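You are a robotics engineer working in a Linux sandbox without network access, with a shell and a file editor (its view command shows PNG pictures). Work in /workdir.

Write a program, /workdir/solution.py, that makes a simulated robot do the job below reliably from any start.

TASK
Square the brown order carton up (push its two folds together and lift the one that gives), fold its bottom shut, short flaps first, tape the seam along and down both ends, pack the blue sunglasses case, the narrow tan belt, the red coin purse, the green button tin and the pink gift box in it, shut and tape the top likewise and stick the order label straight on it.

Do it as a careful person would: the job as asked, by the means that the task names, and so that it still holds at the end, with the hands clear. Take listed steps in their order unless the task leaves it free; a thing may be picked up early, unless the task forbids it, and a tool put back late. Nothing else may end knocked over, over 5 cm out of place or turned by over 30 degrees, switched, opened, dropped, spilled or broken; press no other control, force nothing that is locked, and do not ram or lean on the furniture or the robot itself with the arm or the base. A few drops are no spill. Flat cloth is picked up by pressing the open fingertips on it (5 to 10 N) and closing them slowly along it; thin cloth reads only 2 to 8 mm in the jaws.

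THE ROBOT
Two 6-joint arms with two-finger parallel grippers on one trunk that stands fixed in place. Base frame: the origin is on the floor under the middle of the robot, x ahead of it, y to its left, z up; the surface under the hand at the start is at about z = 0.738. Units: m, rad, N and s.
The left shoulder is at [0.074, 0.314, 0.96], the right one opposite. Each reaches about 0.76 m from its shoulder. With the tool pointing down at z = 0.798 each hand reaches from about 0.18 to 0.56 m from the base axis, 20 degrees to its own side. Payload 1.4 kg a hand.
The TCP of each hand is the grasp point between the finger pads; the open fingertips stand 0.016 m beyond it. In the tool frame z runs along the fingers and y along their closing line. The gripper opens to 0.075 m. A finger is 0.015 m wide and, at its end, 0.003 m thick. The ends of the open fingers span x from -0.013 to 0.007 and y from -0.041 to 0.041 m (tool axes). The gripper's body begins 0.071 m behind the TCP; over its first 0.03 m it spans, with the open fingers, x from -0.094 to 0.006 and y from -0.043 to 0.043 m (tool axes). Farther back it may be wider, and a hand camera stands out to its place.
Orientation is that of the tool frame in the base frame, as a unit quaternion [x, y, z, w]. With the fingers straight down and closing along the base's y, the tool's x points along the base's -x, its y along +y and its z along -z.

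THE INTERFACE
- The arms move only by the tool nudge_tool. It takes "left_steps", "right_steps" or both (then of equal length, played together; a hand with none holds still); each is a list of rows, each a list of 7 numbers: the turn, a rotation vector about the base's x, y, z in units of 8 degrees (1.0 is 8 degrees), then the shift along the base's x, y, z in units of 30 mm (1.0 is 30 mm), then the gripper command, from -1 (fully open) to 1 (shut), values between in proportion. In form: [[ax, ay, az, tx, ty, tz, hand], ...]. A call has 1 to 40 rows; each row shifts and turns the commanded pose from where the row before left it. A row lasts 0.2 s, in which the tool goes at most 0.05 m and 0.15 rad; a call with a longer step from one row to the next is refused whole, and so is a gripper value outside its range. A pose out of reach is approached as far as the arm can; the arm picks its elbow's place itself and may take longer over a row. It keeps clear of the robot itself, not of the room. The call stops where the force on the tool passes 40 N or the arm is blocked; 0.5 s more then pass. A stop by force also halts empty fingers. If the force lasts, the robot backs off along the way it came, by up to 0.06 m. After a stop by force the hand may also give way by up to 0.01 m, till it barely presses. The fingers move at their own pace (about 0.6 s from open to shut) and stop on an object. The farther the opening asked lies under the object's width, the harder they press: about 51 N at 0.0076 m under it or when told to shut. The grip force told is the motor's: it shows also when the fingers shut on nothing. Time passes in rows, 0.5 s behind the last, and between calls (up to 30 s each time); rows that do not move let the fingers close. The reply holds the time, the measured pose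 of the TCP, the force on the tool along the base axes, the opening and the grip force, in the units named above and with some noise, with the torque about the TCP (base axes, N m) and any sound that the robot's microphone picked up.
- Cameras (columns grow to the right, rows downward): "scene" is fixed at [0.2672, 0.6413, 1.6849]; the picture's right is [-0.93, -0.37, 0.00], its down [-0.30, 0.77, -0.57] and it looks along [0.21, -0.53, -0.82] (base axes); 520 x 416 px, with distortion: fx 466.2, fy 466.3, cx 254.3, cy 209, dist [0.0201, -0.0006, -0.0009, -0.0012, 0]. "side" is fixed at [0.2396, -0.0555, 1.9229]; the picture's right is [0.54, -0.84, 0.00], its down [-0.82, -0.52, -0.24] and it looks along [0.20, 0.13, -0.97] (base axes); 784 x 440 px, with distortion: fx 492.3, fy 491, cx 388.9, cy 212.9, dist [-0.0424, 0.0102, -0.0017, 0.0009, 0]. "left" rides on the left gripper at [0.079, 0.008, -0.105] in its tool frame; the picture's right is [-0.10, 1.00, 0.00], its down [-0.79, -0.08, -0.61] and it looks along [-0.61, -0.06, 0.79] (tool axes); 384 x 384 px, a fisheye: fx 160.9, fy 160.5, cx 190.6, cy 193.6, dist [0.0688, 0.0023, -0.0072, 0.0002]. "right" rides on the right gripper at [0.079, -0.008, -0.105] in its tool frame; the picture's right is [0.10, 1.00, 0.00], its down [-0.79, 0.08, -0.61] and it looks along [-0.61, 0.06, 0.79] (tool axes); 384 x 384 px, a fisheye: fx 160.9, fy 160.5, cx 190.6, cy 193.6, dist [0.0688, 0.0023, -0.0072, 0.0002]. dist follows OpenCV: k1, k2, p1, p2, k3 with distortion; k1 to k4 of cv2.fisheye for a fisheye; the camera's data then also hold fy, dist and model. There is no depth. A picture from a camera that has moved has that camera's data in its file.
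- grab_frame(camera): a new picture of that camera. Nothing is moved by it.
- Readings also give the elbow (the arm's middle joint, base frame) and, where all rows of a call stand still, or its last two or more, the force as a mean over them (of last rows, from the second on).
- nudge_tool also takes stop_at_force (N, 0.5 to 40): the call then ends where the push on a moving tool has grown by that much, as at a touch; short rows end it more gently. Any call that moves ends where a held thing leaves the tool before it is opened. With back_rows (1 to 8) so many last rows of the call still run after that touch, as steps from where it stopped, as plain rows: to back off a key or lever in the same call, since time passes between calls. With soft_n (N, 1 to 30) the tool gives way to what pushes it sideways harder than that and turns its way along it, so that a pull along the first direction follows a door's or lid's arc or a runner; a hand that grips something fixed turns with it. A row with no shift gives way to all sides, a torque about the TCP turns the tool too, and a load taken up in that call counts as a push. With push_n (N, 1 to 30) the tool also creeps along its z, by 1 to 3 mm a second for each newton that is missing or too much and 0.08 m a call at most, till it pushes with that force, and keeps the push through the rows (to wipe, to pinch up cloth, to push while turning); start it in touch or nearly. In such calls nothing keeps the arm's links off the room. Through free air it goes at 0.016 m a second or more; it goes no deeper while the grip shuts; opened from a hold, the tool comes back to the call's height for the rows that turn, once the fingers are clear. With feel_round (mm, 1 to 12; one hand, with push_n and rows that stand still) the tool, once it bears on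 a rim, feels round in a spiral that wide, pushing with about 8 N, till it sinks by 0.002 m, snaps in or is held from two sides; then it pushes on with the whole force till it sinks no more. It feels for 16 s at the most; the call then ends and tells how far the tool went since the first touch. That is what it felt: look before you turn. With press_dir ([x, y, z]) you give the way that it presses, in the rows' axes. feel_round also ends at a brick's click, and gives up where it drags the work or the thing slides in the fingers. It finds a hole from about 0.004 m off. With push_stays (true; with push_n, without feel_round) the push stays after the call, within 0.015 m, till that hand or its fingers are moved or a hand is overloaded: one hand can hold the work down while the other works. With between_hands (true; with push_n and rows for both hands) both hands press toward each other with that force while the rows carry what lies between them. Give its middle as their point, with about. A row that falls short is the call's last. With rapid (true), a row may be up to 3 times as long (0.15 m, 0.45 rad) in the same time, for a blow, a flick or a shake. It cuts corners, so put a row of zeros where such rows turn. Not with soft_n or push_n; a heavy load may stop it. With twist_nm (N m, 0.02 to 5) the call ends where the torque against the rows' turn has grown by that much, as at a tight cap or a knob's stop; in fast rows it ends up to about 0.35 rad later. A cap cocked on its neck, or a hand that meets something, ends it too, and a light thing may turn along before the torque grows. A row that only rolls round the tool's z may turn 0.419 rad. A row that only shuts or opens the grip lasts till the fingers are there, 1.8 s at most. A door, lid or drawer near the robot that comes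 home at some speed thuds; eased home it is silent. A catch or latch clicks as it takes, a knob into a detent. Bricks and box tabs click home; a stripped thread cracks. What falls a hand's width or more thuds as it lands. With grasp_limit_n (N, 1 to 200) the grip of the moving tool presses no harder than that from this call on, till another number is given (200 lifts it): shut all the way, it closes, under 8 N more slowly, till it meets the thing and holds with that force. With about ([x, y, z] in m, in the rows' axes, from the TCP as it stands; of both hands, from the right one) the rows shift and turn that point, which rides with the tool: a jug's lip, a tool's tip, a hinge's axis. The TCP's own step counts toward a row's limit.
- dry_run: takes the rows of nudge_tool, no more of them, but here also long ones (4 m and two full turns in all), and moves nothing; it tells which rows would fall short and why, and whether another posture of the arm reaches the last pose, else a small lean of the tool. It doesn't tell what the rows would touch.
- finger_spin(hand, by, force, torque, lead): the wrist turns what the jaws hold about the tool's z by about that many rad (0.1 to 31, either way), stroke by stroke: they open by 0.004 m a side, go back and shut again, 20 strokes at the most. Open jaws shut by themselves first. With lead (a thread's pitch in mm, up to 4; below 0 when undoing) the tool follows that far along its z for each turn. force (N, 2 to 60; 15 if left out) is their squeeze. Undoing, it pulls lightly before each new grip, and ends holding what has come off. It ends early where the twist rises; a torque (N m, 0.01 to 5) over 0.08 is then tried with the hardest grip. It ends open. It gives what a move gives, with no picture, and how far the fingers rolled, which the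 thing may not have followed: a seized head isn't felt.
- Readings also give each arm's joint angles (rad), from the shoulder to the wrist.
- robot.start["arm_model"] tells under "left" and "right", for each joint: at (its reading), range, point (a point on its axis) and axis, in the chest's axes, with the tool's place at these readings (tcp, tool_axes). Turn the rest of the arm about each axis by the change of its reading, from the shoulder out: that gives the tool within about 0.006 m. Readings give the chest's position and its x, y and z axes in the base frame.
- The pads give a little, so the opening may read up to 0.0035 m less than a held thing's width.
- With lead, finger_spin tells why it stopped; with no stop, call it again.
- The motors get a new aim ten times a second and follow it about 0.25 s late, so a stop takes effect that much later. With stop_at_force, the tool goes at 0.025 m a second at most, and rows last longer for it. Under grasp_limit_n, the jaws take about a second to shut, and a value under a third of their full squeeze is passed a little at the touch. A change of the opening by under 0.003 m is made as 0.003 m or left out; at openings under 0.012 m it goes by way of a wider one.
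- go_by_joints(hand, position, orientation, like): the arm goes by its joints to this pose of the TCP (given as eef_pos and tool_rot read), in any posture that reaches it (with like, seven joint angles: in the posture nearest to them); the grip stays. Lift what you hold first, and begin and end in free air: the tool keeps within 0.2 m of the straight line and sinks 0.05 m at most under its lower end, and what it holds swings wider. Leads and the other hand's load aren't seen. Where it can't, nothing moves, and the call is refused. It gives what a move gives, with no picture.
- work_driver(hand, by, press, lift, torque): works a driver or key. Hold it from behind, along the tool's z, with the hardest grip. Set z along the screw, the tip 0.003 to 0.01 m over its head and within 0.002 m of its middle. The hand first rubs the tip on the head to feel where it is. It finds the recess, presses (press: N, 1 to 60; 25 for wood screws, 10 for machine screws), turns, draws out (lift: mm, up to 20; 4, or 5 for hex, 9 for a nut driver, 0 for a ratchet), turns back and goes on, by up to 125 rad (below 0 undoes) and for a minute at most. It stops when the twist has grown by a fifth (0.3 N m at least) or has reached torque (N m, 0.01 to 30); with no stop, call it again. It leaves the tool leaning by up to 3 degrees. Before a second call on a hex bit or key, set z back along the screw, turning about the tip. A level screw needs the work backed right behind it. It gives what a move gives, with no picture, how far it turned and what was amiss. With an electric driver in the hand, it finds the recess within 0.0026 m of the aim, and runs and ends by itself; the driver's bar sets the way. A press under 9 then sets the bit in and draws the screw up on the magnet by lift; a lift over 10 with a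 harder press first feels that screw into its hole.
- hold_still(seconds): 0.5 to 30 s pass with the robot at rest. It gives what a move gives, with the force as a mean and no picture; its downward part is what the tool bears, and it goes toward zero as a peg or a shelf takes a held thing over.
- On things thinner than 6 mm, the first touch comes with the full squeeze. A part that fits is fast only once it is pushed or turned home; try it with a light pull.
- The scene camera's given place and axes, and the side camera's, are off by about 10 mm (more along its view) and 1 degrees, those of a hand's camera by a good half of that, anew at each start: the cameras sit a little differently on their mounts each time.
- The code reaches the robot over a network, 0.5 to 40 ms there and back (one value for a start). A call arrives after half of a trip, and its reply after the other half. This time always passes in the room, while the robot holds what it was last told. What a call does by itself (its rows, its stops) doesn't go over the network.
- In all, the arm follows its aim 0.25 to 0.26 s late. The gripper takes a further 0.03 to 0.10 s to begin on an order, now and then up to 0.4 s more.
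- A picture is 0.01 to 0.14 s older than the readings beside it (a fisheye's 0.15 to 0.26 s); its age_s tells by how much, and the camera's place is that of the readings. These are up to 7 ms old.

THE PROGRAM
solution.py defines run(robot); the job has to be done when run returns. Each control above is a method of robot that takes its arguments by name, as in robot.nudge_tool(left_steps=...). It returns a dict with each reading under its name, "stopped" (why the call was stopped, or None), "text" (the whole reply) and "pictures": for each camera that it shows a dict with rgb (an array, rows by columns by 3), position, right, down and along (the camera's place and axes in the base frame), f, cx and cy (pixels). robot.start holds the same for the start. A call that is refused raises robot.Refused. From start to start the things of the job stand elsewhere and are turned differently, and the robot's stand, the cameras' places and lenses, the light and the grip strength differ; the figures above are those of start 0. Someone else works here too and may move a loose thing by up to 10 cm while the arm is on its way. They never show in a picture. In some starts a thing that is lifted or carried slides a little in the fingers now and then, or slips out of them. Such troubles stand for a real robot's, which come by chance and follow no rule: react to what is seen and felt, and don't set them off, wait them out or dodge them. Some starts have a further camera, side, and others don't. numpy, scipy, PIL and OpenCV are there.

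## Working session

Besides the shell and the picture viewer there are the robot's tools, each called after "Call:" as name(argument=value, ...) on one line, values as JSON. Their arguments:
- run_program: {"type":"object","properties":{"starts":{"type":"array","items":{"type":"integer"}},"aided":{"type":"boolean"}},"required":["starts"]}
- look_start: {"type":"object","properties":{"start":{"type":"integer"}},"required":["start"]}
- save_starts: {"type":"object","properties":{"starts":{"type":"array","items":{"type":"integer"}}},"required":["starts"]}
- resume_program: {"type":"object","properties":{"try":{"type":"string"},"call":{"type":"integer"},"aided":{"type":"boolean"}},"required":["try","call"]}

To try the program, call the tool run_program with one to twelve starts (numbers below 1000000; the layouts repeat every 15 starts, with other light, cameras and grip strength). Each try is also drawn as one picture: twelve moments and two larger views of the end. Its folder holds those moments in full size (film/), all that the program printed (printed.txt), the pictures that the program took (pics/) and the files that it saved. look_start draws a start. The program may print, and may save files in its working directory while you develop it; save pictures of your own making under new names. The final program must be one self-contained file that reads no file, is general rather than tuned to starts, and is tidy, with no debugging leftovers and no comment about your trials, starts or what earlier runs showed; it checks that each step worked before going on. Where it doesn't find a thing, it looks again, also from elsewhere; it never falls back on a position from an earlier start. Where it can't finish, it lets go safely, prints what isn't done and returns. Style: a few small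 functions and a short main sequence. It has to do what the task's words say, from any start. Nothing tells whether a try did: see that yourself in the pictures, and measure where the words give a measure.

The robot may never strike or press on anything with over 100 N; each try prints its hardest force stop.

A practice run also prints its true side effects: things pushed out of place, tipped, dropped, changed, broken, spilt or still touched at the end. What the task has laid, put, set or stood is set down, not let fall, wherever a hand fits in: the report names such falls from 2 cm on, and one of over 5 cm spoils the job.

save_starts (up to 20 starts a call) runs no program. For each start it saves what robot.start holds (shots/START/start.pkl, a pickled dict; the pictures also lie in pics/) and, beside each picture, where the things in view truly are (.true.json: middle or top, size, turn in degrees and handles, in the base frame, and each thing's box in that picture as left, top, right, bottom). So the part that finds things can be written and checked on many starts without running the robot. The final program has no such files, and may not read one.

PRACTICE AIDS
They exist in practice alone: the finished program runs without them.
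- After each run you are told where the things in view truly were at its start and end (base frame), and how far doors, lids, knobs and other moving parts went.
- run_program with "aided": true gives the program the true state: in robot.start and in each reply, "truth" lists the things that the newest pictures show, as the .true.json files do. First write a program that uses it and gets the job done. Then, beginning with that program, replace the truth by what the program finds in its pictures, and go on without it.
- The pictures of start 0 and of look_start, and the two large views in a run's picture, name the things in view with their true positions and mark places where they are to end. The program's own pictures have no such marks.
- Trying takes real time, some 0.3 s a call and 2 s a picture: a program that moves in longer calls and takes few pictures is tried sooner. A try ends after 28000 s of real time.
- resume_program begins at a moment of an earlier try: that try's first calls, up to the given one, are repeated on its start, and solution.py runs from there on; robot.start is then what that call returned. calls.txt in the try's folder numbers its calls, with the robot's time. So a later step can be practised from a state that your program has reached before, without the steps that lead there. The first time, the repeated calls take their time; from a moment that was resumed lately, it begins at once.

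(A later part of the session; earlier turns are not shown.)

Call:
run_program(starts=[12], aided=true)

```text
start 12: the program ran to its end; ended at 24 s after 22 calls; force stops 0; side effects: none; picture: runs/002_start12/film.png
truly, at the start (base frame, m): brown order carton middle [0.396, 0.148, 0.741], turned -95.0 degrees; blue sunglasses case middle [0.452, 0.455, 0.76], turned 134.0 degrees; brown order carton inside top [0.352, 0.151, 0.828], turned -95.0 degrees; narrow tan belt middle [0.423, 0.363, 0.757], turned 131.0 degrees; red coin purse middle [0.49, 0.542, 0.755], turned 136.0 degrees; green button tin middle [0.357, 0.438, 0.755], turned 151.0 degrees; pink gift box middle [0.553, 0.471, 0.758], turned 125.0 degrees; order label middle [0.39, -0.424, 0.814], turned -95.0 degrees; label feeder middle [0.416, -0.426, 0.777], turned -95.0 degrees; red tape gun middle [0.389, -0.263, 0.768], turned -5.0 degrees; brown order carton right wall middle [0.38, -0.057, 0.744], turned to 2.0 degrees (shut 90.0, open 0.0); brown order carton right bottom flap middle [0.29, -0.05, 0.744], turned to -0.0 degrees (shut 90.0, open 0.0); cream picking tray middle [0.454, 0.457, 0.745], turned 131.0 degrees; brown order carton back wall middle [0.383, -0.022, 0.751], turned to 178.0 degrees (shut 90.0, open 0.0); brown order carton back bottom flap middle [0.289, -0.014, 0.751], turned to 0.0 degrees (shut 90.0, open 0.0); brown order carton back top flap middle [0.476, -0.029, 0.751], turned to 0.0 degrees (shut 90.0, open 0.0)
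truly, at the end (base frame, m): brown order carton middle [0.396, 0.148, 0.741], turned -95.0 degrees; blue sunglasses case middle [0.452, 0.455, 0.76], turned 134.0 degrees; brown order carton inside top [0.352, 0.151, 0.828], turned -95.0 degrees; narrow tan belt middle [0.423, 0.363, 0.757], turned 131.0 degrees; red coin purse middle [0.49, 0.542, 0.755], turned 136.0 degrees; green button tin middle [0.357, 0.438, 0.755], turned 151.0 degrees; pink gift box middle [0.553, 0.471, 0.758], turned 125.0 degrees; order label middle [0.39, -0.424, 0.814], turned -95.0 degrees; red tape gun middle [0.389, -0.263, 0.768], turned -5.0 degrees; label feeder middle [0.416, -0.426, 0.777], turned -95.0 degrees; brown order carton right top flap middle [0.47, -0.064, 0.744], turned to -0.0 degrees (shut 90.0, open 0.0); brown order carton back top flap middle [0.476, -0.029, 0.751], turned to 0.0 degrees (shut 90.0, open 0.0); brown order carton right wall middle [0.38, -0.057, 0.744], turned to 2.0 degrees (shut 90.0, open 0.0); brown order carton back wall middle [0.383, -0.022, 0.751], turned to 178.0 degrees (shut 90.0, open 0.0); cream picking tray middle [0.454, 0.457, 0.745], turned 131.0 degrees; brown order carton back bottom flap middle [0.289, -0.014, 0.751], turned to 0.0 degrees (shut 90.0, open 0.0)
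truly, parts that move: brown order carton right wall turns from 90 (shut) to 0 (open) degrees: 2 at the start, 2 to 2 on the way, 2 at the end; brown order carton right bottom flap turns from 90 (shut) to 0 (open) degrees: -0 at the start, -0 to -0 on the way, -0 at the end; brown order carton back wall turns from 90 (shut) to 0 (open) degrees: 178 at the start, 178 to 178 on the way, 178 at the end; brown order carton back bottom flap turns from 90 (shut) to 0 (open) degrees: 0 at the start, 0 to 0 on the way, 0 at the end; brown order carton back top flap turns from 90 (shut) to 0 (open) degrees: 0 at the start, 0 to 0 on the way, 0 at the end; brown order carton right top flap turns from 90 (shut) to 0 (open) degrees: -0 at the start, -0 to -0 on the way, -0 at the end
aw': -95.0}, {'name': 'narrow tan belt', 'centre': [0.423, 0.363, 0.757], 'size': [0.056, 0.056, 0.028], 'yaw': 131.0, 'tilt': 0, 'foot_top_z': [0.743, 0.771]}, {'name': 'red coin purse', 'centre': [0.49, 0.542, 0.755], 'size': [0.072, 0.046, 0.024], 'yaw': 136.0, 'tilt': 0, 'foot_top_z': [0.743, 0.767]}, {'name': 'green button tin', 'centre': [0.357, 0.438, 0.755], 'size': [0.051, 0.051, 0.023], 'yaw': 151.0, 'tilt': 0, 'foot_top_z': [0.743, 0.766]}, {'name': 'pink gift box', 'centre': [0.553, 0.471, 0.758], 'size': [0.048, 0.048, 0.03], 'yaw': 125.0, 'tilt': 0, 'foot_top_z': [0.743, 0.774]}, {'name': 'order label', 'centre': [0.39, -0.424, 0.814], 'size': [0.076, 0.114, 0.0], 'yaw': -95.0, 'tilt': 0, 'foot_top_z': [0.814, 0.815]}, {'name': 'red tape gun', 'centre': [0.389, -0.263, 0.768], 'size': [0.307, 0.125, 0.058], 'yaw': -5.0, 'tilt': 0, 'foot_top_z': [0.739, 0.797], 'handles': [[0.294, -0.273, 0.768]]}, {'name': 'label feeder', 'centre': [0.416, -0.426, 0.777], 'size': [0.12, 0.118, 0.075], 'yaw':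 -95.0, 'tilt': 0, 'foot_top_z': [0.739, 0.814]}, {'name': 'brown order carton right top flap', 'centre': [0.47, -0.064, 0.744], 'handles': [[0.504, -0.067, 0.744]], 'moves': 'turns', 'axis': [-0.08, -1.0, 0.03], 'pivot': [0.426, -0.06, 0.744], 'now': -0.0, 'shut_open': [90.0, 0.0]}, {'name': 'brown order carton right wall', 'centre': [0.38, -0.057, 0.744], 'moves': 'turns', 'axis': [-1.0, 0.08, 0.0], 'pivot': [0.387, 0.028, 0.743], 'now': 2.0, 'shut_open': [90.0, 0.0]}, {'name': 'brown order carton back top flap', 'centre': [0.476, -0.029, 0.751], 'handles': [[0.511, -0.032, 0.751]], 'moves': 'turns', 'axis': [0.08, 1.0, 0.0], 'pivot': [0.433, -0.026, 0.751], 'now': 0.0, 'shut_open': [90.0, 0.0]}, {'name': 'brown order carton back wall', 'centre': [0.383, -0.022, 0.751], 'moves': 'turns', 'axis': [-1.0, 0.08, 0.0], 'pivot': [0.373, -0.141, 0.749], 'now': 178.0, 'shut_open': [90.0, 0.0]}, {'name': 'brown order carton right bottom flap', 'centre': [0.29, -0.05, 0.744], 'handles': [[0.258, -0.02, 0.743]], 'moves': 'turns', 'axis': [0.08, 1.0, -0.03], 'pivot': [0.333, -0.053, 0.744], 'now': -0.0, 'shut_open': [90.0, 0.0]}, {'name': 'brown order carton back bottom flap', 'centre': [0.289, -0.014, 0.751], 'handles': [[0.251, -0.05, 0.751]], 'moves': 'turns', 'axis': [-0.08, -1.0, 0.0], 'pivot': [0.332, -0.018, 0.751], 'now': 0.0, 'shut_open': [90.0, 0.0]}]
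t 23.7 [0.5205, -0.2902, 0.8412] [0.003, 1.0, 0.0, 0.0] [-4.0, -0.3, 0.2] None [] 21.8
22.890979766845703
```

```bash
cd /workdir/runs/002_start12; ls . pics film; cut -c1-700 printed.txt | head -70; head -c 1200 calls.txt
```

```text
.:
calls.txt
film
film.png
pics
printed.txt
solution.py

film:
00_0s.png
01_0s.png
02_6s.png
03_6s.png
04_6s.png
05_11s.png
06_11s.png
07_21s.png
08_21s.png
09_21s.png
10_24s.png
11_24s.png

pics:
000_left.json
000_left.png
000_right.json
000_right.png
000_scene.json
000_scene.png
000_side.json
000_side.png
020_right.json
020_right.png
022_right.json
022_right.png
024_right.json
024_right.png
025_side.json
025_side.png
/workdir/runs/002_start12 ['.link', 'solution.py', 'printed.txt', 'pics']
time: 1.1
left_eef_pos: [0.1871, 0.6285, 0.9576]
left_tool_rot: [-0.002, 1.0, 0.004, -0.001]
left_wrist_force: [0.4, 0.3, 0.1]
left_wrist_torque: [-0.01, 0.01, 0.02]
left_finger_gap: 0.0749
left_gripper_force: 0.1
left_joint angles: [-1.089, 0.375, 0.0, 1.468, 1.292, 1.576, -1.084]
left_elbow: [0.1138, 0.4029, 1.2061]
right_eef_pos: [0.3168, -0.439, 0.9536]
right_tool_rot: [0.006, 1.0, -0.006, -0.001]
right_wrist_force: [-1.5, 1.0, -0.1]
right_wrist_torque: [0.01, 0.0, -0.02]
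right_finger_gap: 0.0749
right_gripper_force: 0.0
right_joint angles: [-0.428, 0.227, 0.0, 1.676, 1.234, 1.583, -0.415]
right_elbow: [0.132, -0.3329, 1.217]
right joints allow a turn about the tool's z of: [2.618, -1.571]
chest position: [-0.0001, 0.0001, 0.9601]
chest axes: [[1.0, 0.0, 0.0], [0.0, 1.0, 0.0], [0.0, 0.0, 1.0]]
['stopped', 'text', 'time', 'left_eef_pos', 'left_tool_rot', 'left_wrist_force', 'left_wrist_torque', 'left_finger_gap', 'left_gripper_force', 'left_joint angles', 'left_elbow', 'right_eef_pos', 'right_tool_rot', 'right_wrist_force', 'right_wrist_torque', 'right_finger_gap', 'right_gripper_force', 'right_joint angles', 'right_elbow', "right joints allow a turn about the tool's z of", 'chest position', 'chest axes', 'truth', 'pictures']
t 1.1 [0.3168, -0.439, 0.9536] [0.006, 1.0, -0.006, -0.001] [-1.5, 1.0, -0.1] None [] 1.1
t 1.9 [0.3169, -0.4392, 0.9537] [0.007, 1.0, -0.006, -0.001] [-1.8, -0.3, -0.4] None [] 1.7
t 2.6 [0.3169, -0.4392, 0.9537] [0.007, 1.0, -0.006, -0.001] [-2.0, 0.7, -0.5] None [] 2.4
t 3.4 [0.3169, -0.4392, 0.9537] [0.007, 1.0, -0.006, -0.001] [-1.3, 0.4, -0.4] None [] 3.0
t 4.1 [0.3167, -0.4391, 0.956] [0.006, 1.0, -0.006, -0.001] [-1.6, 1.0, -1.0] None [] 3.7
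t 4.9 [0.3163, -0.4384, 0.9591] [0.006, 1.0, -0.006, -0.003] [0.2, -0.1, -1.2] None [] 4.4
t 5.6 [0.3177, -0.4388, 0.9634] [0.005, 1.0, -0.006, -0.001] [-0.9, 0.1, -1.7] None [] 5.1
t 6.4 [0.3177, -0.4384, 0.9659] [0.005, 1.0, -0.006, -0.001] [-1.0, 0.0, -0.4] None [] 6.1
t 7.1 [0.3173, -0.4382, 0.9685] [0.005, 1.0, -0.006, -0.002] [-0.7, 0.9, -0.9] None [] 6.7
t 7.9 [0.3162, -0.4379, 0.9662] [0.005, 1.0, -0.005, -0.003] [1.8, -0.6, 0.4] None [] 7.5
t 8.6 [0.3162, -0.4377, 0.9639] [0.005, 1.0, -0.005, -0.004] [1.7, -0.4, 0.2] None [] 8.2
t 9.4 [0.3156, -0.4381, 0.9599] [0.006, 1.0, -0.005, -0.003] [1.1, 0.0, 1.1] None [] 8.9
t 10.1 [0.3158, -0.4378, 0.9581] [0.005, 1.0, -0.005, -0.003] [0.7, -1.2, 0.7] None [] 9.6
t 10.8 [0.3147, -0.4376, 0.9548] [0.006, 1.0, -0.004, -0.004] [1.4, -0.7, 1.0] None [] 10.3
{'stopped': None, 'text': 'right hand would fall short: row 1 (row 1: joint 4 at its end (1 is at the shoulder); short by 0.461 m and 0.0 rad; no clear posture reaches the last pose from here)', 'right hand would fall short': 'row 1 (row 1: joint 4 at its end (1 is at the shoulder); short by 0.461 m and 0.0 rad; no clear posture reaches the last pose from here)', 'truth': [{'name': 'brown order carton', 'centre': [0.396, 0.148, 0.741], 'size': [0.24, 0.101, 0.004], 'yaw': -95.0, 'tilt': 0, 'foot_top_z': [0.739, 0.743]}, {'name': 'blue sunglasses case', 'centre': [0.452, 0.455, 0.76], 'size': [0.135, 0.048, 0.034], 'yaw': 134.0, 'tilt': 0, 'foot_top_z': [0.743, 0.777]}, {'name': 'brown order 
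t 21.4 [0.3147, -0.4376, 0.9547] [0.006, 1.0, -0.004, -0.004] [2.0, -1.6, 0.1] None [] 18.5
taken ['stopped', 'text', 'taken', 'truth', 'pictures']
19.131534337997437
['brown order carton', 'blue sunglasses case', 'brown order carton inside', 'narrow tan belt', 'red coin purse', 'green button tin', 'pink gift box', 'order label', 'label feeder', 'red tape gun', 'cream picking tray', 'brown order carton right wall', 'brown order carton right bottom flap']
time: 22.6
left_eef_pos: [0.1866, 0.6287, 0.9576]
left_tool_rot: [-0.002, 1.0, 0.004, -0.001]
left_wrist_force: [-0.3, -1.2, 0.1]
left_wrist_torque: [0.02, 0.03, -0.03]
left_finger_gap: 0.0749
left_gripper_force: 0.1
left_joint angles: [-1.089, 0.375, 0.0, 1.466, 1.292, 1.576, -1.084]
left_elbow: [0.114, 0.4038, 1.206]
right_eef_pos: [0.4487, -0.2612, 0.8811]
right_tool_rot: [-0.003, 1.0, 0.0, -0.003]
right_wrist_force: [-1.5, 0.5, -0.7]
right_wrist_torque: [-0.06, 0.06, 0.02]
right_finger_gap: 0.0749
right_gripper_force: 0.1
right_joint angles: [0.091, 0.686, 0.0, 1.297, 1.164, 1.571, 0.086]
right_elbow: [0.2461, -0.2832, 1.1639]
chest position: [-0.0001, 0.0002, 0.9601]
chest axes: [[1.0, 0.0001, 0.0], [-0.0001, 1.0, 0.0], [0.0, 0.0, 1.0]]
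t 22.6 [0.4487, -0.2612, 0.8811] [-0.003, 1.0, 0.0, -0.003] [-1.5, 0.5, -0.7] None [] 20.1
[{'name': 'brown order carton', 'centre': [0.396, 0.148, 0.741], 'size': [0.24, 0.101, 0.004], 'yaw': -95.0, 'tilt': 0, 'foot_top_z': [0.739, 0.743]}, {'name': 'blue sunglasses case', 'centre': [0.452, 0.455, 0.76], 'size': [0.135, 0.048, 0.034], 'yaw': 134.0, 'tilt': 0, 'foot_top_z': [0.743, 0.777]}, {'name': 'brown order carton inside', 'top': [0.352, 0.151, 0.828], 'size': [0.228, 0.158], 'yaw': -95.0}, {'name': 'narrow tan belt', 'centre': [0.423, 0.363, 0.757], 'size': [0.056, 0.056, 0.028], 'yaw': 131.0, 'tilt': 0, 'foot_top_z': [0.743, 0.771]}, {'name': 'red coin purse', 'centre': [0.49, 0.542, 0.755], 'size': [0.072, 0.046, 0.024], 'yaw': 136.0, 'tilt': 0, 'foot_top_z': [0.743, 0.767
t 23.7 [0.5205, -0.2902, 0.8412] [0.003, 1.0, 0.0, 0.0] [-4.0, -0.3, 0.2] None [] 21.8
22.890979766845703
1 1.1 s nudge_tool
2 1.9 s nudge_tool
3 2.6 s nudge_tool
4 3.4 s nudge_tool
5 4.1 s nudge_tool
6 4.9 s nudge_tool
7 5.6 s nudge_tool
8 6.4 s nudge_tool
9 7.1 s nudge_tool
10 7.9 s nudge_tool
11 8.6 s nudge_tool
12 9.4 s nudge_tool
13 10.1 s nudge_tool
14 10.8 s nudge_tool
15 10.9 s dry_run
16 21.4 s hold_still
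17 21.5 s grab_frame
18 22.6 s go_by_joints
19 22.6 s grab_frame
20 23.7 s go_by_joints
21 23.7 s grab_frame
22 23.8 s grab_frame
```

```bash
cd /workdir; cat > mont.py <<'E'
#!/usr/bin/env python3
"""mont.py [-c cols] [-h height] file[:x0,y0,x1,y1] ... -> tmp/a.png"""
import sys,cv2,numpy as np,os
a=sys.argv[1:];cols=2;H=600
while a[0] in('-c','-h'):
    if a[0]=='-c':cols=int(a[1])
    else:H=int(a[1])
    a=a[2:]
ims=[]
for f in a:
    box=None
    if ':' in f: f,box=f.split(':');box=list(map(int,box.split(',')))
    im=cv2.imread(f)
    if box: im=im[box[1]:box[3],box[0]:box[2]]
    s=H/im.shape[0]
    im=cv2.resize(im,(int(im.shape[1]*s),H),interpolation=cv2.INTER_CUBIC if s>1 else cv2.INTER_AREA)
    cv2.putText(im,os.path.basename(f)[:-4],(3,14),0,0.5,(0,255,255),1)
    ims.append(im)
rows=[np.hstack(ims[i:i+cols]) for i in range(0,len(ims),cols)]
W=max(r.shape[1] for r in rows)
cv2.imwrite('/workdir/tmp/a.png',np.vstack([np.pad(r,((0,0),(0,W-r.shape[1]),(0,0))) for r in rows]))
E
chmod +x mont.py; cd runs/002_start12; python3 -c "
import cv2;print(cv2.imread('film/11_24s.png').shape,cv2.imread('film.png').shape)"; ../../mont.py -h 700 pics/022_right.png pics/024_right.png pics/025_side.png:400,50,784,400 film/11_24s.png
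```

```text
(400, 640, 3) (1000, 1280, 3)
```

View /workdir/tmp/a.png

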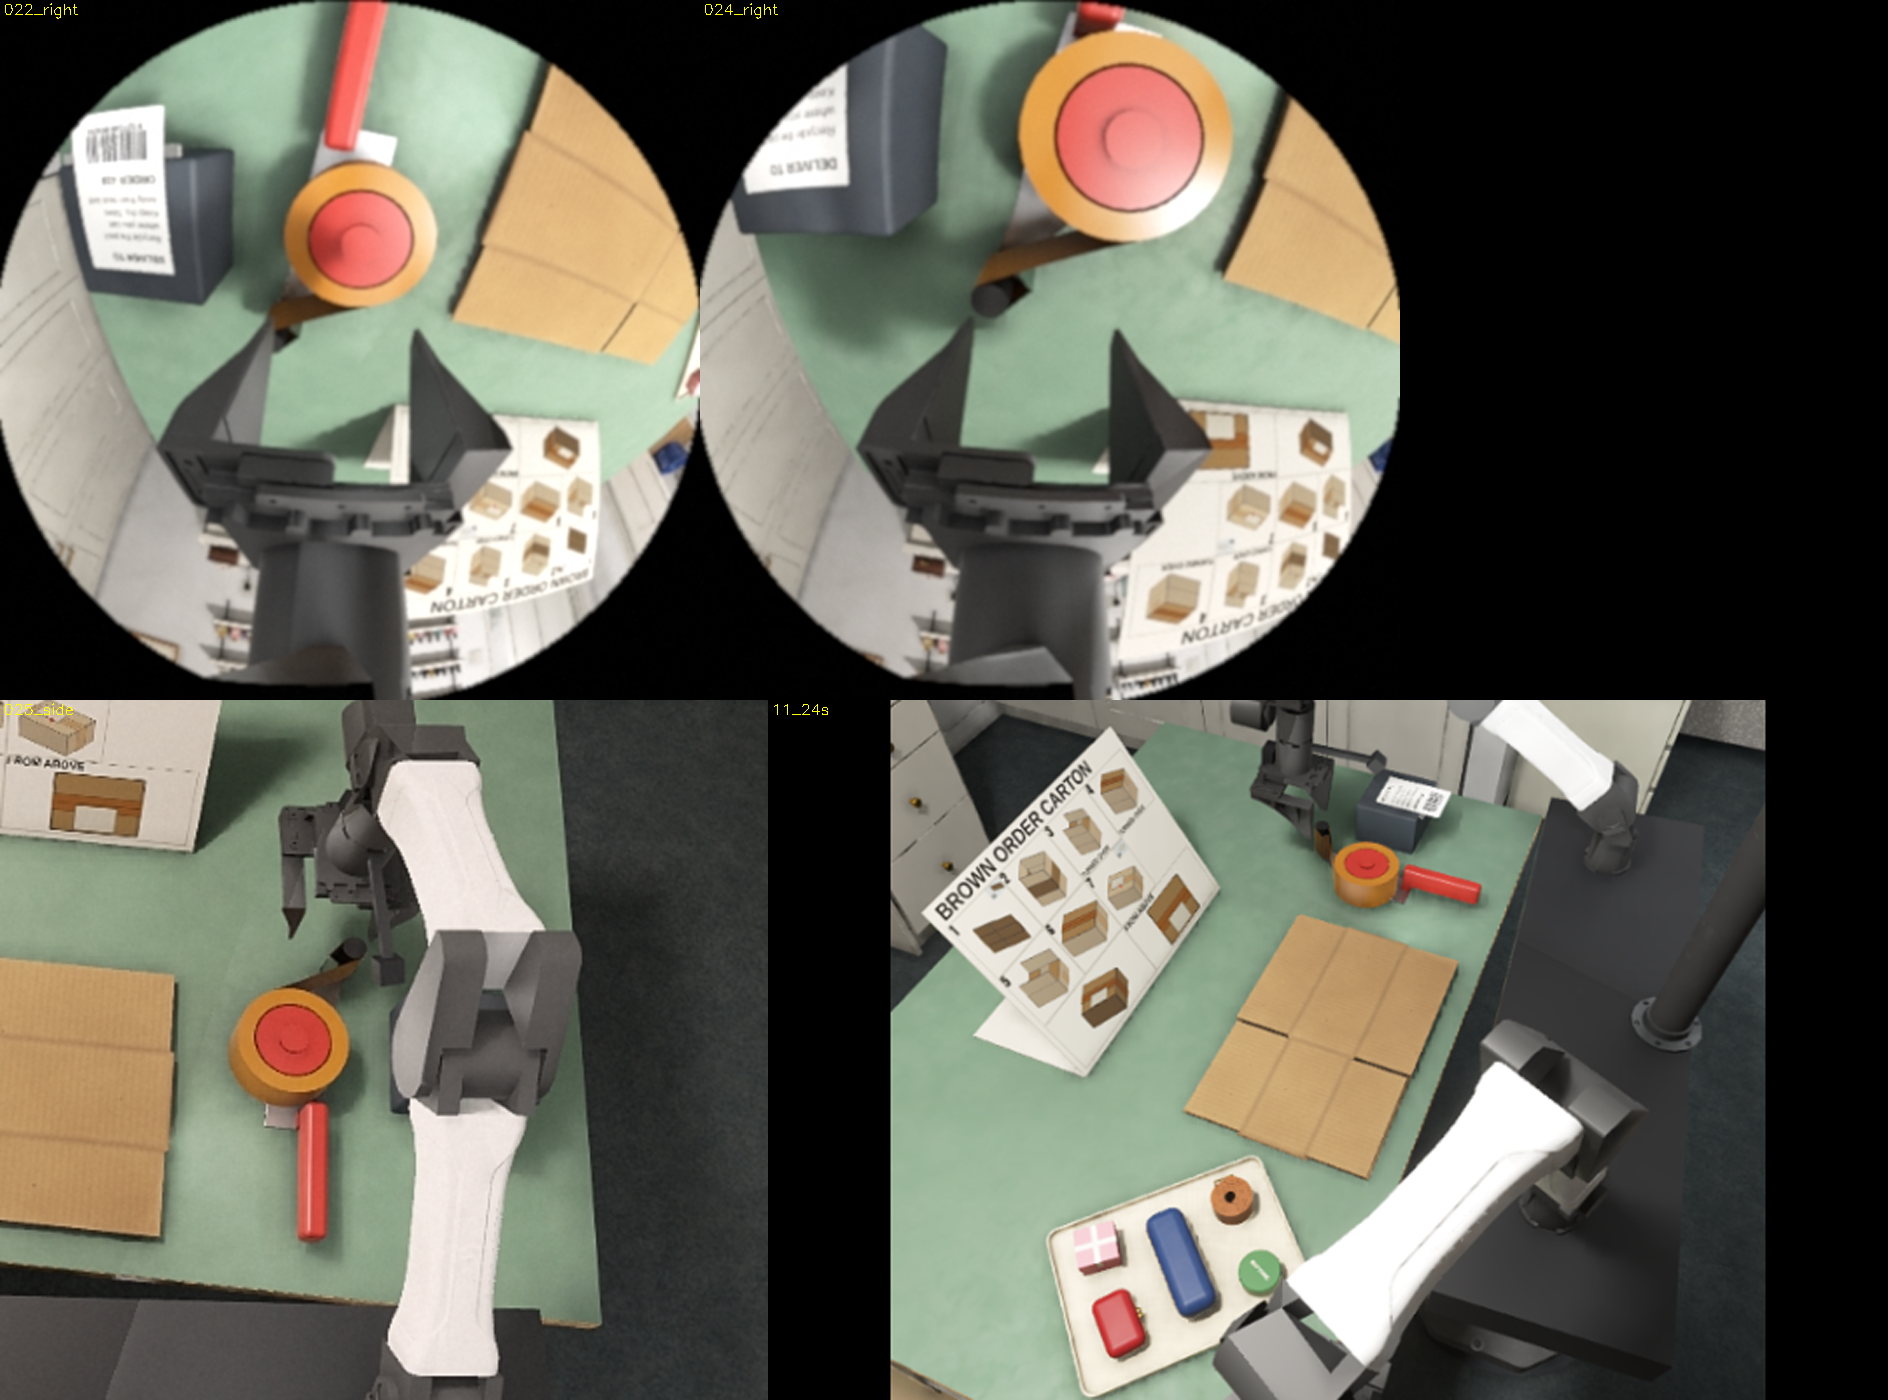

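```bash
cd /workdir; cat > geo.py <<'E'
import numpy as np, cv2
from scipy.spatial.transform import Rotation as Rot
A=np.array
def project(cam,P):
    P=np.asarray(P,float); d=P-cam['position']
    x=d@cam['right'];y=d@cam['down'];z=d@cam['along'];k=cam.get('dist',np.zeros(5))
    if cam.get('model')=='fisheye':
        r=np.hypot(x,y)+1e-12;t=np.arctan2(r,z);tt=np.minimum(t,1.6);t2=tt*tt
        s=t*(1+t2*(k[0]+t2*(k[1]+t2*(k[2]+t2*k[3]))))/r;u=x*s;v=y*s
    else:
        z=np.maximum(z,1e-3);x=x/z;y=y/z;r2=np.minimum(x*x+y*y,3);s=1+r2*(k[0]+r2*(k[1]+r2*k[4]))
        u=x*s+2*k[2]*x*y+k[3]*(r2+2*x*x);v=y*s+k[2]*(r2+2*y*y)+2*k[3]*x*y
    return np.stack([cam['f']*u+cam['cx'],cam.get('fy',cam['f'])*v+cam['cy']],-1)
def ortho(cam,O,U,V,nu,nv):
    i,j=np.meshgrid(np.arange(nu),np.arange(nv))
    p=project(cam,A(O)+i[...,None]*A(U)+j[...,None]*A(V)).astype(np.float32)
    return cv2.remap(cam['rgb'],p[...,0],p[...,1],cv2.INTER_CUBIC)
def loadpic(f):
    import json
    c=json.load(open(f[:-4]+'.json'));c={k:(A(v) if isinstance(v,list) else v) for k,v in c.items()}
    c['rgb']=cv2.imread(f)[...,::-1].copy();return c
E
python3 - <<'E'
from geo import *
import pickle,json,glob
out=[]
for s in range(15):
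    d=pickle.load(open(f'shots/{s}/start.pkl','rb'))
    T={}
    for f in glob.glob(f'shots/{s}/pics/*.true.json'):
        for t in json.load(open(f))['things']: T[t['name']]=t
    z=T['blue sunglasses case']['foot_top_z'][0]-0.004
    r=0.0028
    im=ortho(d['pictures']['scene'],[1.0,0.8,z],[0,-r,0],[-r,0,0],int(1.6/r),int(0.9/r))
    for x in np.arange(0.2,1.0,0.1): cv2.line(im,(0,int((1-x)/r)),(999,int((1-x)/r)),(0,0,255) if abs(x-.5)<.01 else (90,90,90),1)
    for y in np.arange(-.6,.7,0.3): cv2.line(im,(int((.8-y)/r),0),(int((.8-y)/r),999),(0,0,255) if abs(y)<.01 else (90,90,90),1)
    cv2.putText(im,f'{s} z={z:.3f}',(3,14),0,0.5,(255,255,0),1)
    out.append(im)
cv2.imwrite('tmp/a.png',np.vstack([np.hstack(out[i:i+3]) for i in range(0,15,3)])[...,::-1])
E
```

```text
(no output)
```

View /workdir/tmp/a.png

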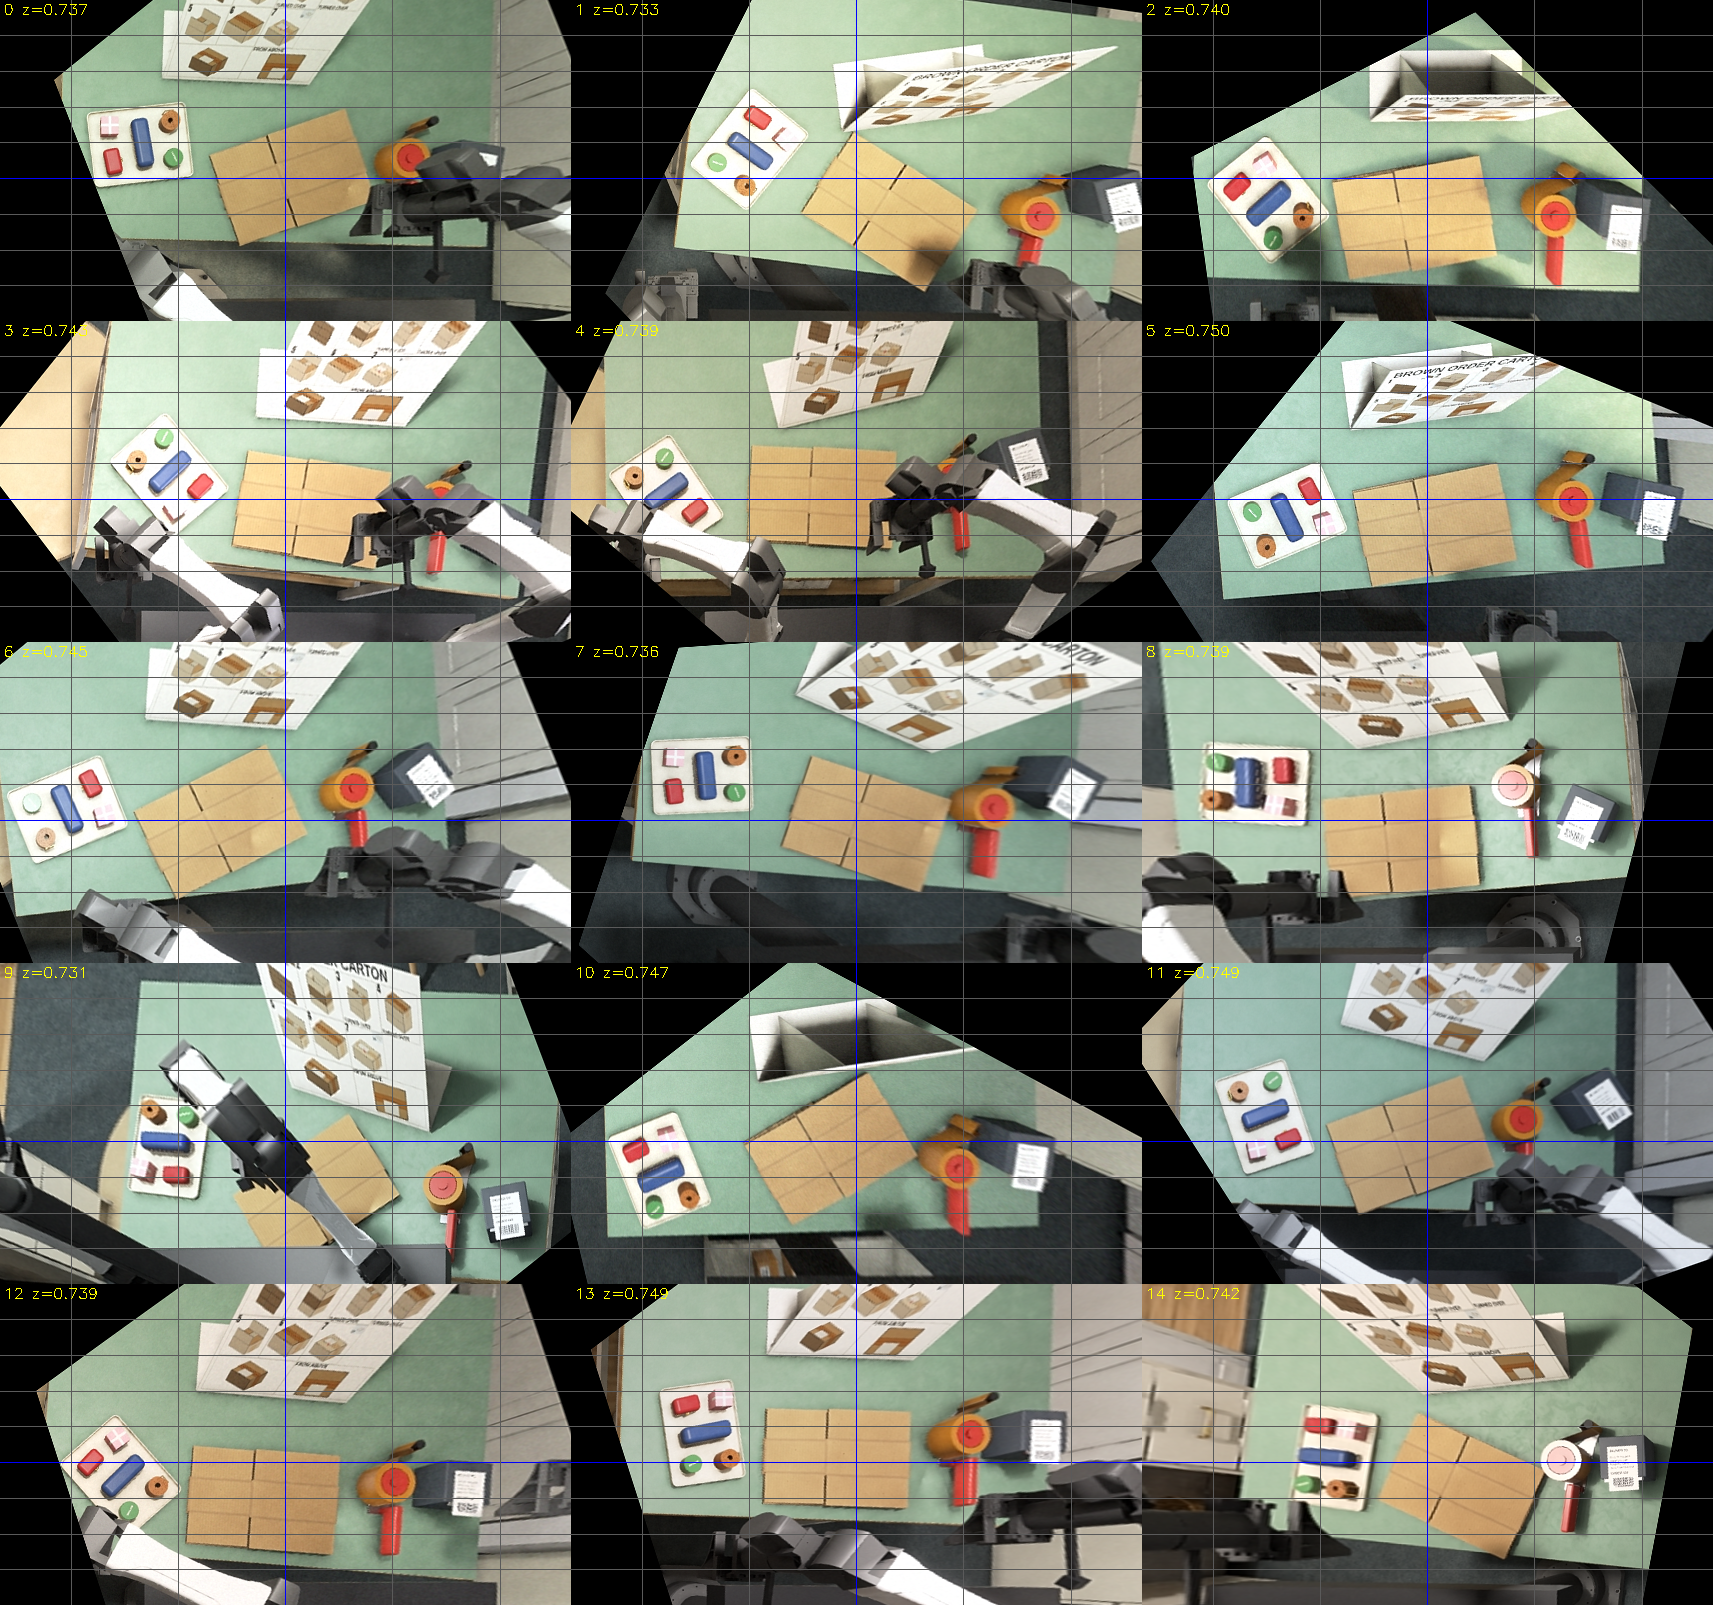

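```bash
cd /workdir; cat > kin.py <<'E'
import numpy as np
from scipy.spatial.transform import Rotation as Rot
A=np.array
SIGN={'left':1.0,'right':-1.0}
LO=A([-2.583,-1.536,0.035,-1.536,0.035,-2.059]);HI=A([3.019,2.059,3.054,1.536,3.107,2.059])
UPPER,FORE,KINK,WRIST,HAND,CRANK=0.264,0.2522,0.2402,0.0739,0.1663,0.044
UP=A([0,0,1.0])
def chain(side,q):
    """q (...,6) -> shoulder, elbow, j4, j5, tcp, R"""
    q=np.asarray(q,float);s=SIGN[side];a=-s*q[...,0]
    rad=np.stack([np.cos(a),np.sin(a),0*a],-1);n=np.cross(UP,rad)
    d=lambda t:np.sin(t)[...,None]*rad+np.cos(t)[...,None]*UP
    sh=A([0.06,0.3*s,0.96])+0.02*rad
    el=sh+UPPER*d(q[...,1]);j4=el+FORE*d(q[...,1]+q[...,2]-KINK)
    ph=q[...,1]+q[...,2]+q[...,3];f=d(ph);x0=d(ph+np.pi/2);j5=j4+WRIST*f
    b=(s*(q[...,4]-np.pi/2))[...,None];z=np.cos(b)*f+np.sin(b)*n;y0=np.cross(z,x0)
    c=(-s*q[...,5])[...,None];x=np.cos(c)*x0+np.sin(c)*y0
    return sh,el,j4,j5,j5+HAND*z+CRANK*x,np.stack([x,np.cross(z,x),z],-1)
def fk(side,q): return chain(side,q)[4:]
def ik(side,p,R):
    """returns q (...,6), margin (rad; <0 = out of reach)"""
    p=np.asarray(p,float);s=SIGN[side];x=R[...,:,0];z=R[...,:,2]
    c=p-HAND*z-CRANK*x-A([0.06,0.3*s,0.96]);a=np.arctan2(c[...,1],c[...,0])
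    rad=np.stack([np.cos(a),np.sin(a),0*a],-1);n=np.cross(UP,rad)
    dot=lambda u,v:(u*v).sum(-1)
    b=np.arcsin(np.clip(dot(z,n),-1,1));ph=(np.arctan2(dot(z,rad),z[...,2])+0.5)%(2*np.pi)-0.5
    r=np.hypot(c[...,0],c[...,1])-0.02-WRIST*np.sin(ph);h=c[...,2]-WRIST*np.cos(ph)
    k=(r*r+h*h-UPPER**2-FORE**2)/(2*UPPER*FORE);e=np.arccos(np.clip(k,-1,1))
    q2=np.arctan2(r,h)-np.arctan2(FORE*np.sin(e),UPPER+FORE*np.cos(e));q3=e+KINK
    x0=np.cos(ph)[...,None]*rad-np.sin(ph)[...,None]*UP
    roll=np.arctan2(dot(x,np.cross(z,x0)),dot(x,x0))
    q=np.stack([-s*a,q2,q3,ph-q2-q3,np.pi/2+s*b,-s*roll],-1)
    m=np.minimum(np.minimum(q-LO,HI-q).min(-1),(0.98-k)*2)
    return q,m
E
python3 - <<'E'
from kin import *
import pickle
np.set_printoptions(precision=4,suppress=True,linewidth=200)
for s in range(0,15,3):
    d=pickle.load(open(f'shots/{s}/start.pkl','rb'))
    for side in SIGN:
        m=d['arm_model'][side];q=np.delete(m['at'],2);p,R=fk(side,q)
        print(side,p-A(m['tcp'])-[0,0,.96],Rot.from_matrix(R@A(m['tool_axes'])).as_rotvec(),ik(side,p,R)[0]-q,m['point'][0])
print(fk('right',[-0.428, 0.227, 1.676, 1.234, 1.583, -0.415]),Rot.from_quat([0.006, 1.0, -0.006, -0.001]).as_matrix())
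E
```

```text
left [-0.     -0.      0.0001] [ 0.      0.     -0.0001] [-0.  0. -0.  0.  0.  0.] [0.06, 0.3, -0.0409]
right [ 0.     -0.      0.0001] [ 0.      0.     -0.0001] [ 0. -0.  0. -0.  0.  0.] [0.06, -0.3, -0.0409]
left [-0.0001  0.      0.0001] [-0.     -0.0001  0.    ] [-0. -0. -0.  0.  0. -0.] [0.06, 0.3, -0.0409]
right [-0.0001 -0.      0.    ] [-0.0001  0.0001  0.0001] [-0. -0.  0.  0.  0. -0.] [0.06, -0.3, -0.0409]
left [-0.0001 -0.      0.0001] [-0.      0.0001  0.0001] [-0.  0. -0.  0.  0. -0.] [0.06, 0.3, -0.0409]
right [0.     0.     0.0001] [ 0.0001  0.0001 -0.0001] [ 0. -0.  0. -0.  0.  0.] [0.06, -0.3, -0.0409]
left [-0.     -0.      0.0001] [-0.      0.      0.0001] [ 0. -0.  0. -0.  0. -0.] [0.06, 0.3, -0.0409]
right [-0.0001  0.      0.    ] [-0.0001  0.0001  0.    ] [ 0. -0.  0. -0.  0.  0.] [0.06, -0.3, -0.0409]
left [ 0.     -0.0001  0.0001] [-0.     -0.0001  0.    ] [ 0. -0.  0. -0.  0. -0.] [0.06, 0.3, -0.0409]
right [-0.0001 -0.0001  0.0001] [-0.     -0.0001 -0.    ] [-0. -0. -0.  0.  0. -0.] [0.06, -0.3, -0.0409]
(array([ 0.3169, -0.4389,  0.9539]), array([[-0.9999,  0.013 , -0.0009],
       [ 0.013 ,  0.9998, -0.013 ],
       [ 0.0007, -0.013 , -0.9999]])) [[-0.9999  0.012  -0.0021]
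 [ 0.012   0.9999 -0.012 ]
 [ 0.0019 -0.012  -0.9999]]
```

```bash
cd /workdir; cat > dev.py <<'E'
import numpy as np, pickle, os, time
from kin import *
from geo import *
np.set_printoptions(precision=3,suppress=True,linewidth=200)
rad=np.radians;deg=np.degrees
def unit(v): v=np.asarray(v,float);return v/np.linalg.norm(v)
def rot(ax,a): return Rot.from_rotvec(unit(ax)*a).as_matrix()
def rv(R): return Rot.from_matrix(R).as_rotvec()
def aim(z,y):
    z=unit(z);x=unit(np.cross(y,z));return np.stack([x,np.cross(z,x),z],1)
def tip(p,R,off=(-0.003,0,0.016)): return (A(p)-R@A(off),R)
class Bot:
    def __init__(s,robot):
        s.robot=robot;s.r=robot.start;s.T={};s.log=[];s.n=0
        if 'left_eef_pos' not in s.r: s.r=robot.hold_still(seconds=0.5)
        s.took(s.r);s.n=0
        s.cmd={h:s.pose(h) for h in SIGN}
        s.grip={h:(1.0 if s.r[h+'_gripper_force']>10 else float(np.clip(1-2*s.r[h+'_finger_gap']/0.075,-1,1))) for h in SIGN}
    def took(s,r):
        s.n+=1
        if 'left_eef_pos' in r: s.r=r
        s.now={}
        for t in r.get('truth',[]):
            k=t['name'].replace('brown order carton ','');s.T[k]=t;s.now[k]=t
    def pose(s,h): return A(s.r[h+'_eef_pos']),fk(h,s.q(h))[1]
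    def q(s,h): return np.delete(s.r[h+'_joint angles'],2)
    def force(s,h): return A(s.r[h+'_wrist_force'])
    def play(s,paths,**opt):
        n=max(len(p) for p in paths.values())
        for h,P in paths.items():
            m=ik(h,A([w[0] for w in P]),A([w[1] for w in P]))
            if m[1].min()<0: i=m[1].argmin();print('!! reach',h,i,len(P),m[1].min().round(2),m[0][i])
        for i in range(0,n,40):
            rows={}
            for h,P in paths.items():
                p,R=s.cmd[h];rr=[]
                for k in range(i,min(n,i+40)):
                    w=P[min(k,len(P)-1)]
                    if len(w)>2:s.grip[h]=w[2]
                    rr.append([*map(float,rv(w[1]@R.T)/rad(8)),*map(float,(w[0]-p)/0.03),float(s.grip[h])]);p,R=w[:2]
                rows[h+'_steps']=rr;s.cmd[h]=(A(p),R)
            r=s.robot.nudge_tool(**rows,**opt);s.took(r)
            extra=[l for l in r['text'].split('\n') if not l.startswith(('time','left_','right_','chest')) and 'joints allow' not in l]
            if extra:print('  #',s.n,extra)
            if r['stopped'] or any(k in opt for k in('soft_n','push_n')):
                for h in paths:s.cmd[h]=s.pose(h)
                if r['stopped']: return r['stopped']
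    def dense(s,ways,v=0.15,w=0.7):
        """ways: {hand:[pose,...]} equal lengths -> rows"""
        out={h:[] for h in ways};last=dict(s.cmd)
        for k in range(len(next(iter(ways.values())))):
            n=max(max(np.linalg.norm(W[k][0]-last[h][0])/(v*.2),np.linalg.norm(rv(W[k][1]@last[h][1].T))/(w*.2)) for h,W in ways.items())
            n=max(1,int(np.ceil(n-1e-6)))
            for h,W in ways.items():
                p0,R0=last[h];d=rv(W[k][1]@R0.T)
                out[h]+=[(p0+(W[k][0]-p0)*t,Rot.from_rotvec(d*t).as_matrix()@R0,*W[k][2:]) for t in np.arange(1,n+1)/n]
                last[h]=W[k][:2]
        return out
    def go(s,left=None,right=None,v=0.15,w=0.7,**opt):
        ways={h:(W if isinstance(W,list) else [W]) for h,W in(('left',left),('right',right)) if W is not None}
        return s.play(s.dense(ways,v,w),**opt)
    def jgo(s,left=None,right=None):
        ways={}
        for h,W in(('left',left),('right',right)):
            if W is None: continue
            q0=ik(h,*s.cmd[h])[0];q1,m=ik(h,*W[:2])
            if m<0: print('!! jreach',h,m,q1)
            ways[h]=(q0,np.clip(q1,LO,HI))
        for n in range(2,200):
            P={h:fk(h,a+(b-a)*np.linspace(0,1,n+1)[:,None]) for h,(a,b) in ways.items()}
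            if all(np.linalg.norm(np.diff(p,axis=0),axis=1).max()<0.04 and np.linalg.norm(rv(R[1:]@R[:-1].transpose(0,2,1)),axis=1).max()<0.14 for p,R in P.values()):break
        return s.play({h:list(zip(p[1:],R[1:])) for h,(p,R) in P.items()})
    def gap(s,left=None,right=None,**opt):
        return s.play({h:[(*s.cmd[h],1-2*g/0.075)] for h,g in(('left',left),('right',right)) if g is not None},**opt)
    def shift(s,h,d,**k): return s.go(**{h:(s.cmd[h][0]+A(d),s.cmd[h][1])},**k)
    def snap(s,*cams):
        for c in cams:
            r=s.robot.grab_frame(camera=c);s.took(r);p=r['pictures'][c]
            s.log.append(dict(cam=c,pic=p,truth=dict(s.now),read={k:v for k,v in s.r.items() if k not in('pictures','truth','text')}))
        pickle.dump(s.log,open('log.pkl','wb'))
        return p
    def ang(s): return ' '.join(''.join(w[0] for w in k.split())+'=%d'%t['now'] for k,t in sorted(s.now.items()) if 'now' in t)
    def st(s,tag,hands=('left','right')):
        c=s.now.get('brown order carton',{})
        print(s.n,tag,*[f"{h[0].upper()} e{(s.pose(h)[0]-s.cmd[h][0])*1000//1} F{s.force(h)}" for h in hands],'|',s.ang(),c.get('centre',''),c.get('yaw',''),c.get('tilt',''))
E
cat > solution.py <<'E'
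import sys; sys.path.insert(0,'/workdir')
from dev import *
def run(robot):
    b=Bot(robot);c=b.T['brown order carton'];zt=c['foot_top_z'][0]
    u=rot(UP,rad(c['yaw']))@[1,0,0];v=np.cross(UP,u);O=A(c['centre'])-0.12*u;O[2]=zt
    P=lambda a,z,x=0:O+a*u+z*UP+x*v
    Rt=lambda t:rot(v,rad(t))@aim(-UP,-u)   # t>0: fingers point to the left
    print(Rt(30)[:,2])
    b.grip={'left':1,'right':1}
    b.jgo(tip(P(-0.02,0.1),Rt(-20)),tip(P(0.425,0.1),Rt(25)));b.st('above')
    b.go(tip(P(-0.02,0.02),Rt(-20)),tip(P(0.425,0.02),Rt(25)));b.snap('left','right')
    for z in (0.01,0.005,0,-0.005,-0.01,0.0):
        b.go(tip(P(-0.02,z),Rt(-20)),tip(P(0.425,z),Rt(25)));b.st(z)
    for d in (0.01,0.005,0,-0.005):
        b.go(tip(P(-d,0),Rt(-20)),tip(P(0.408+d,0),Rt(25)));b.st(d)
    b.snap('left','right','side')
    for th in (5,10,20,30,45,60,75,90):
        t=rad(th);s=min(0.03,th*0.0006);R=Rt(25+th/6)
        F=P(0.24+0.163*np.cos(t),0.163*np.sin(t))
        T=F+s*R[:,2] if th<55 else P(0.24+0.135*np.cos(t),0.135*np.sin(t))
        b.go(tip(P(0.003,0.001),Rt(-20-th/5)),tip(T,R),v=0.06);b.st(th)
        if th in(30,90):b.snap('scene','side')
    b.shift('right',0.04*u);b.st('back');b.shift('right',0.04*u);b.st('back');b.snap('scene','left','right')
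E
```

```text
(no output)
```

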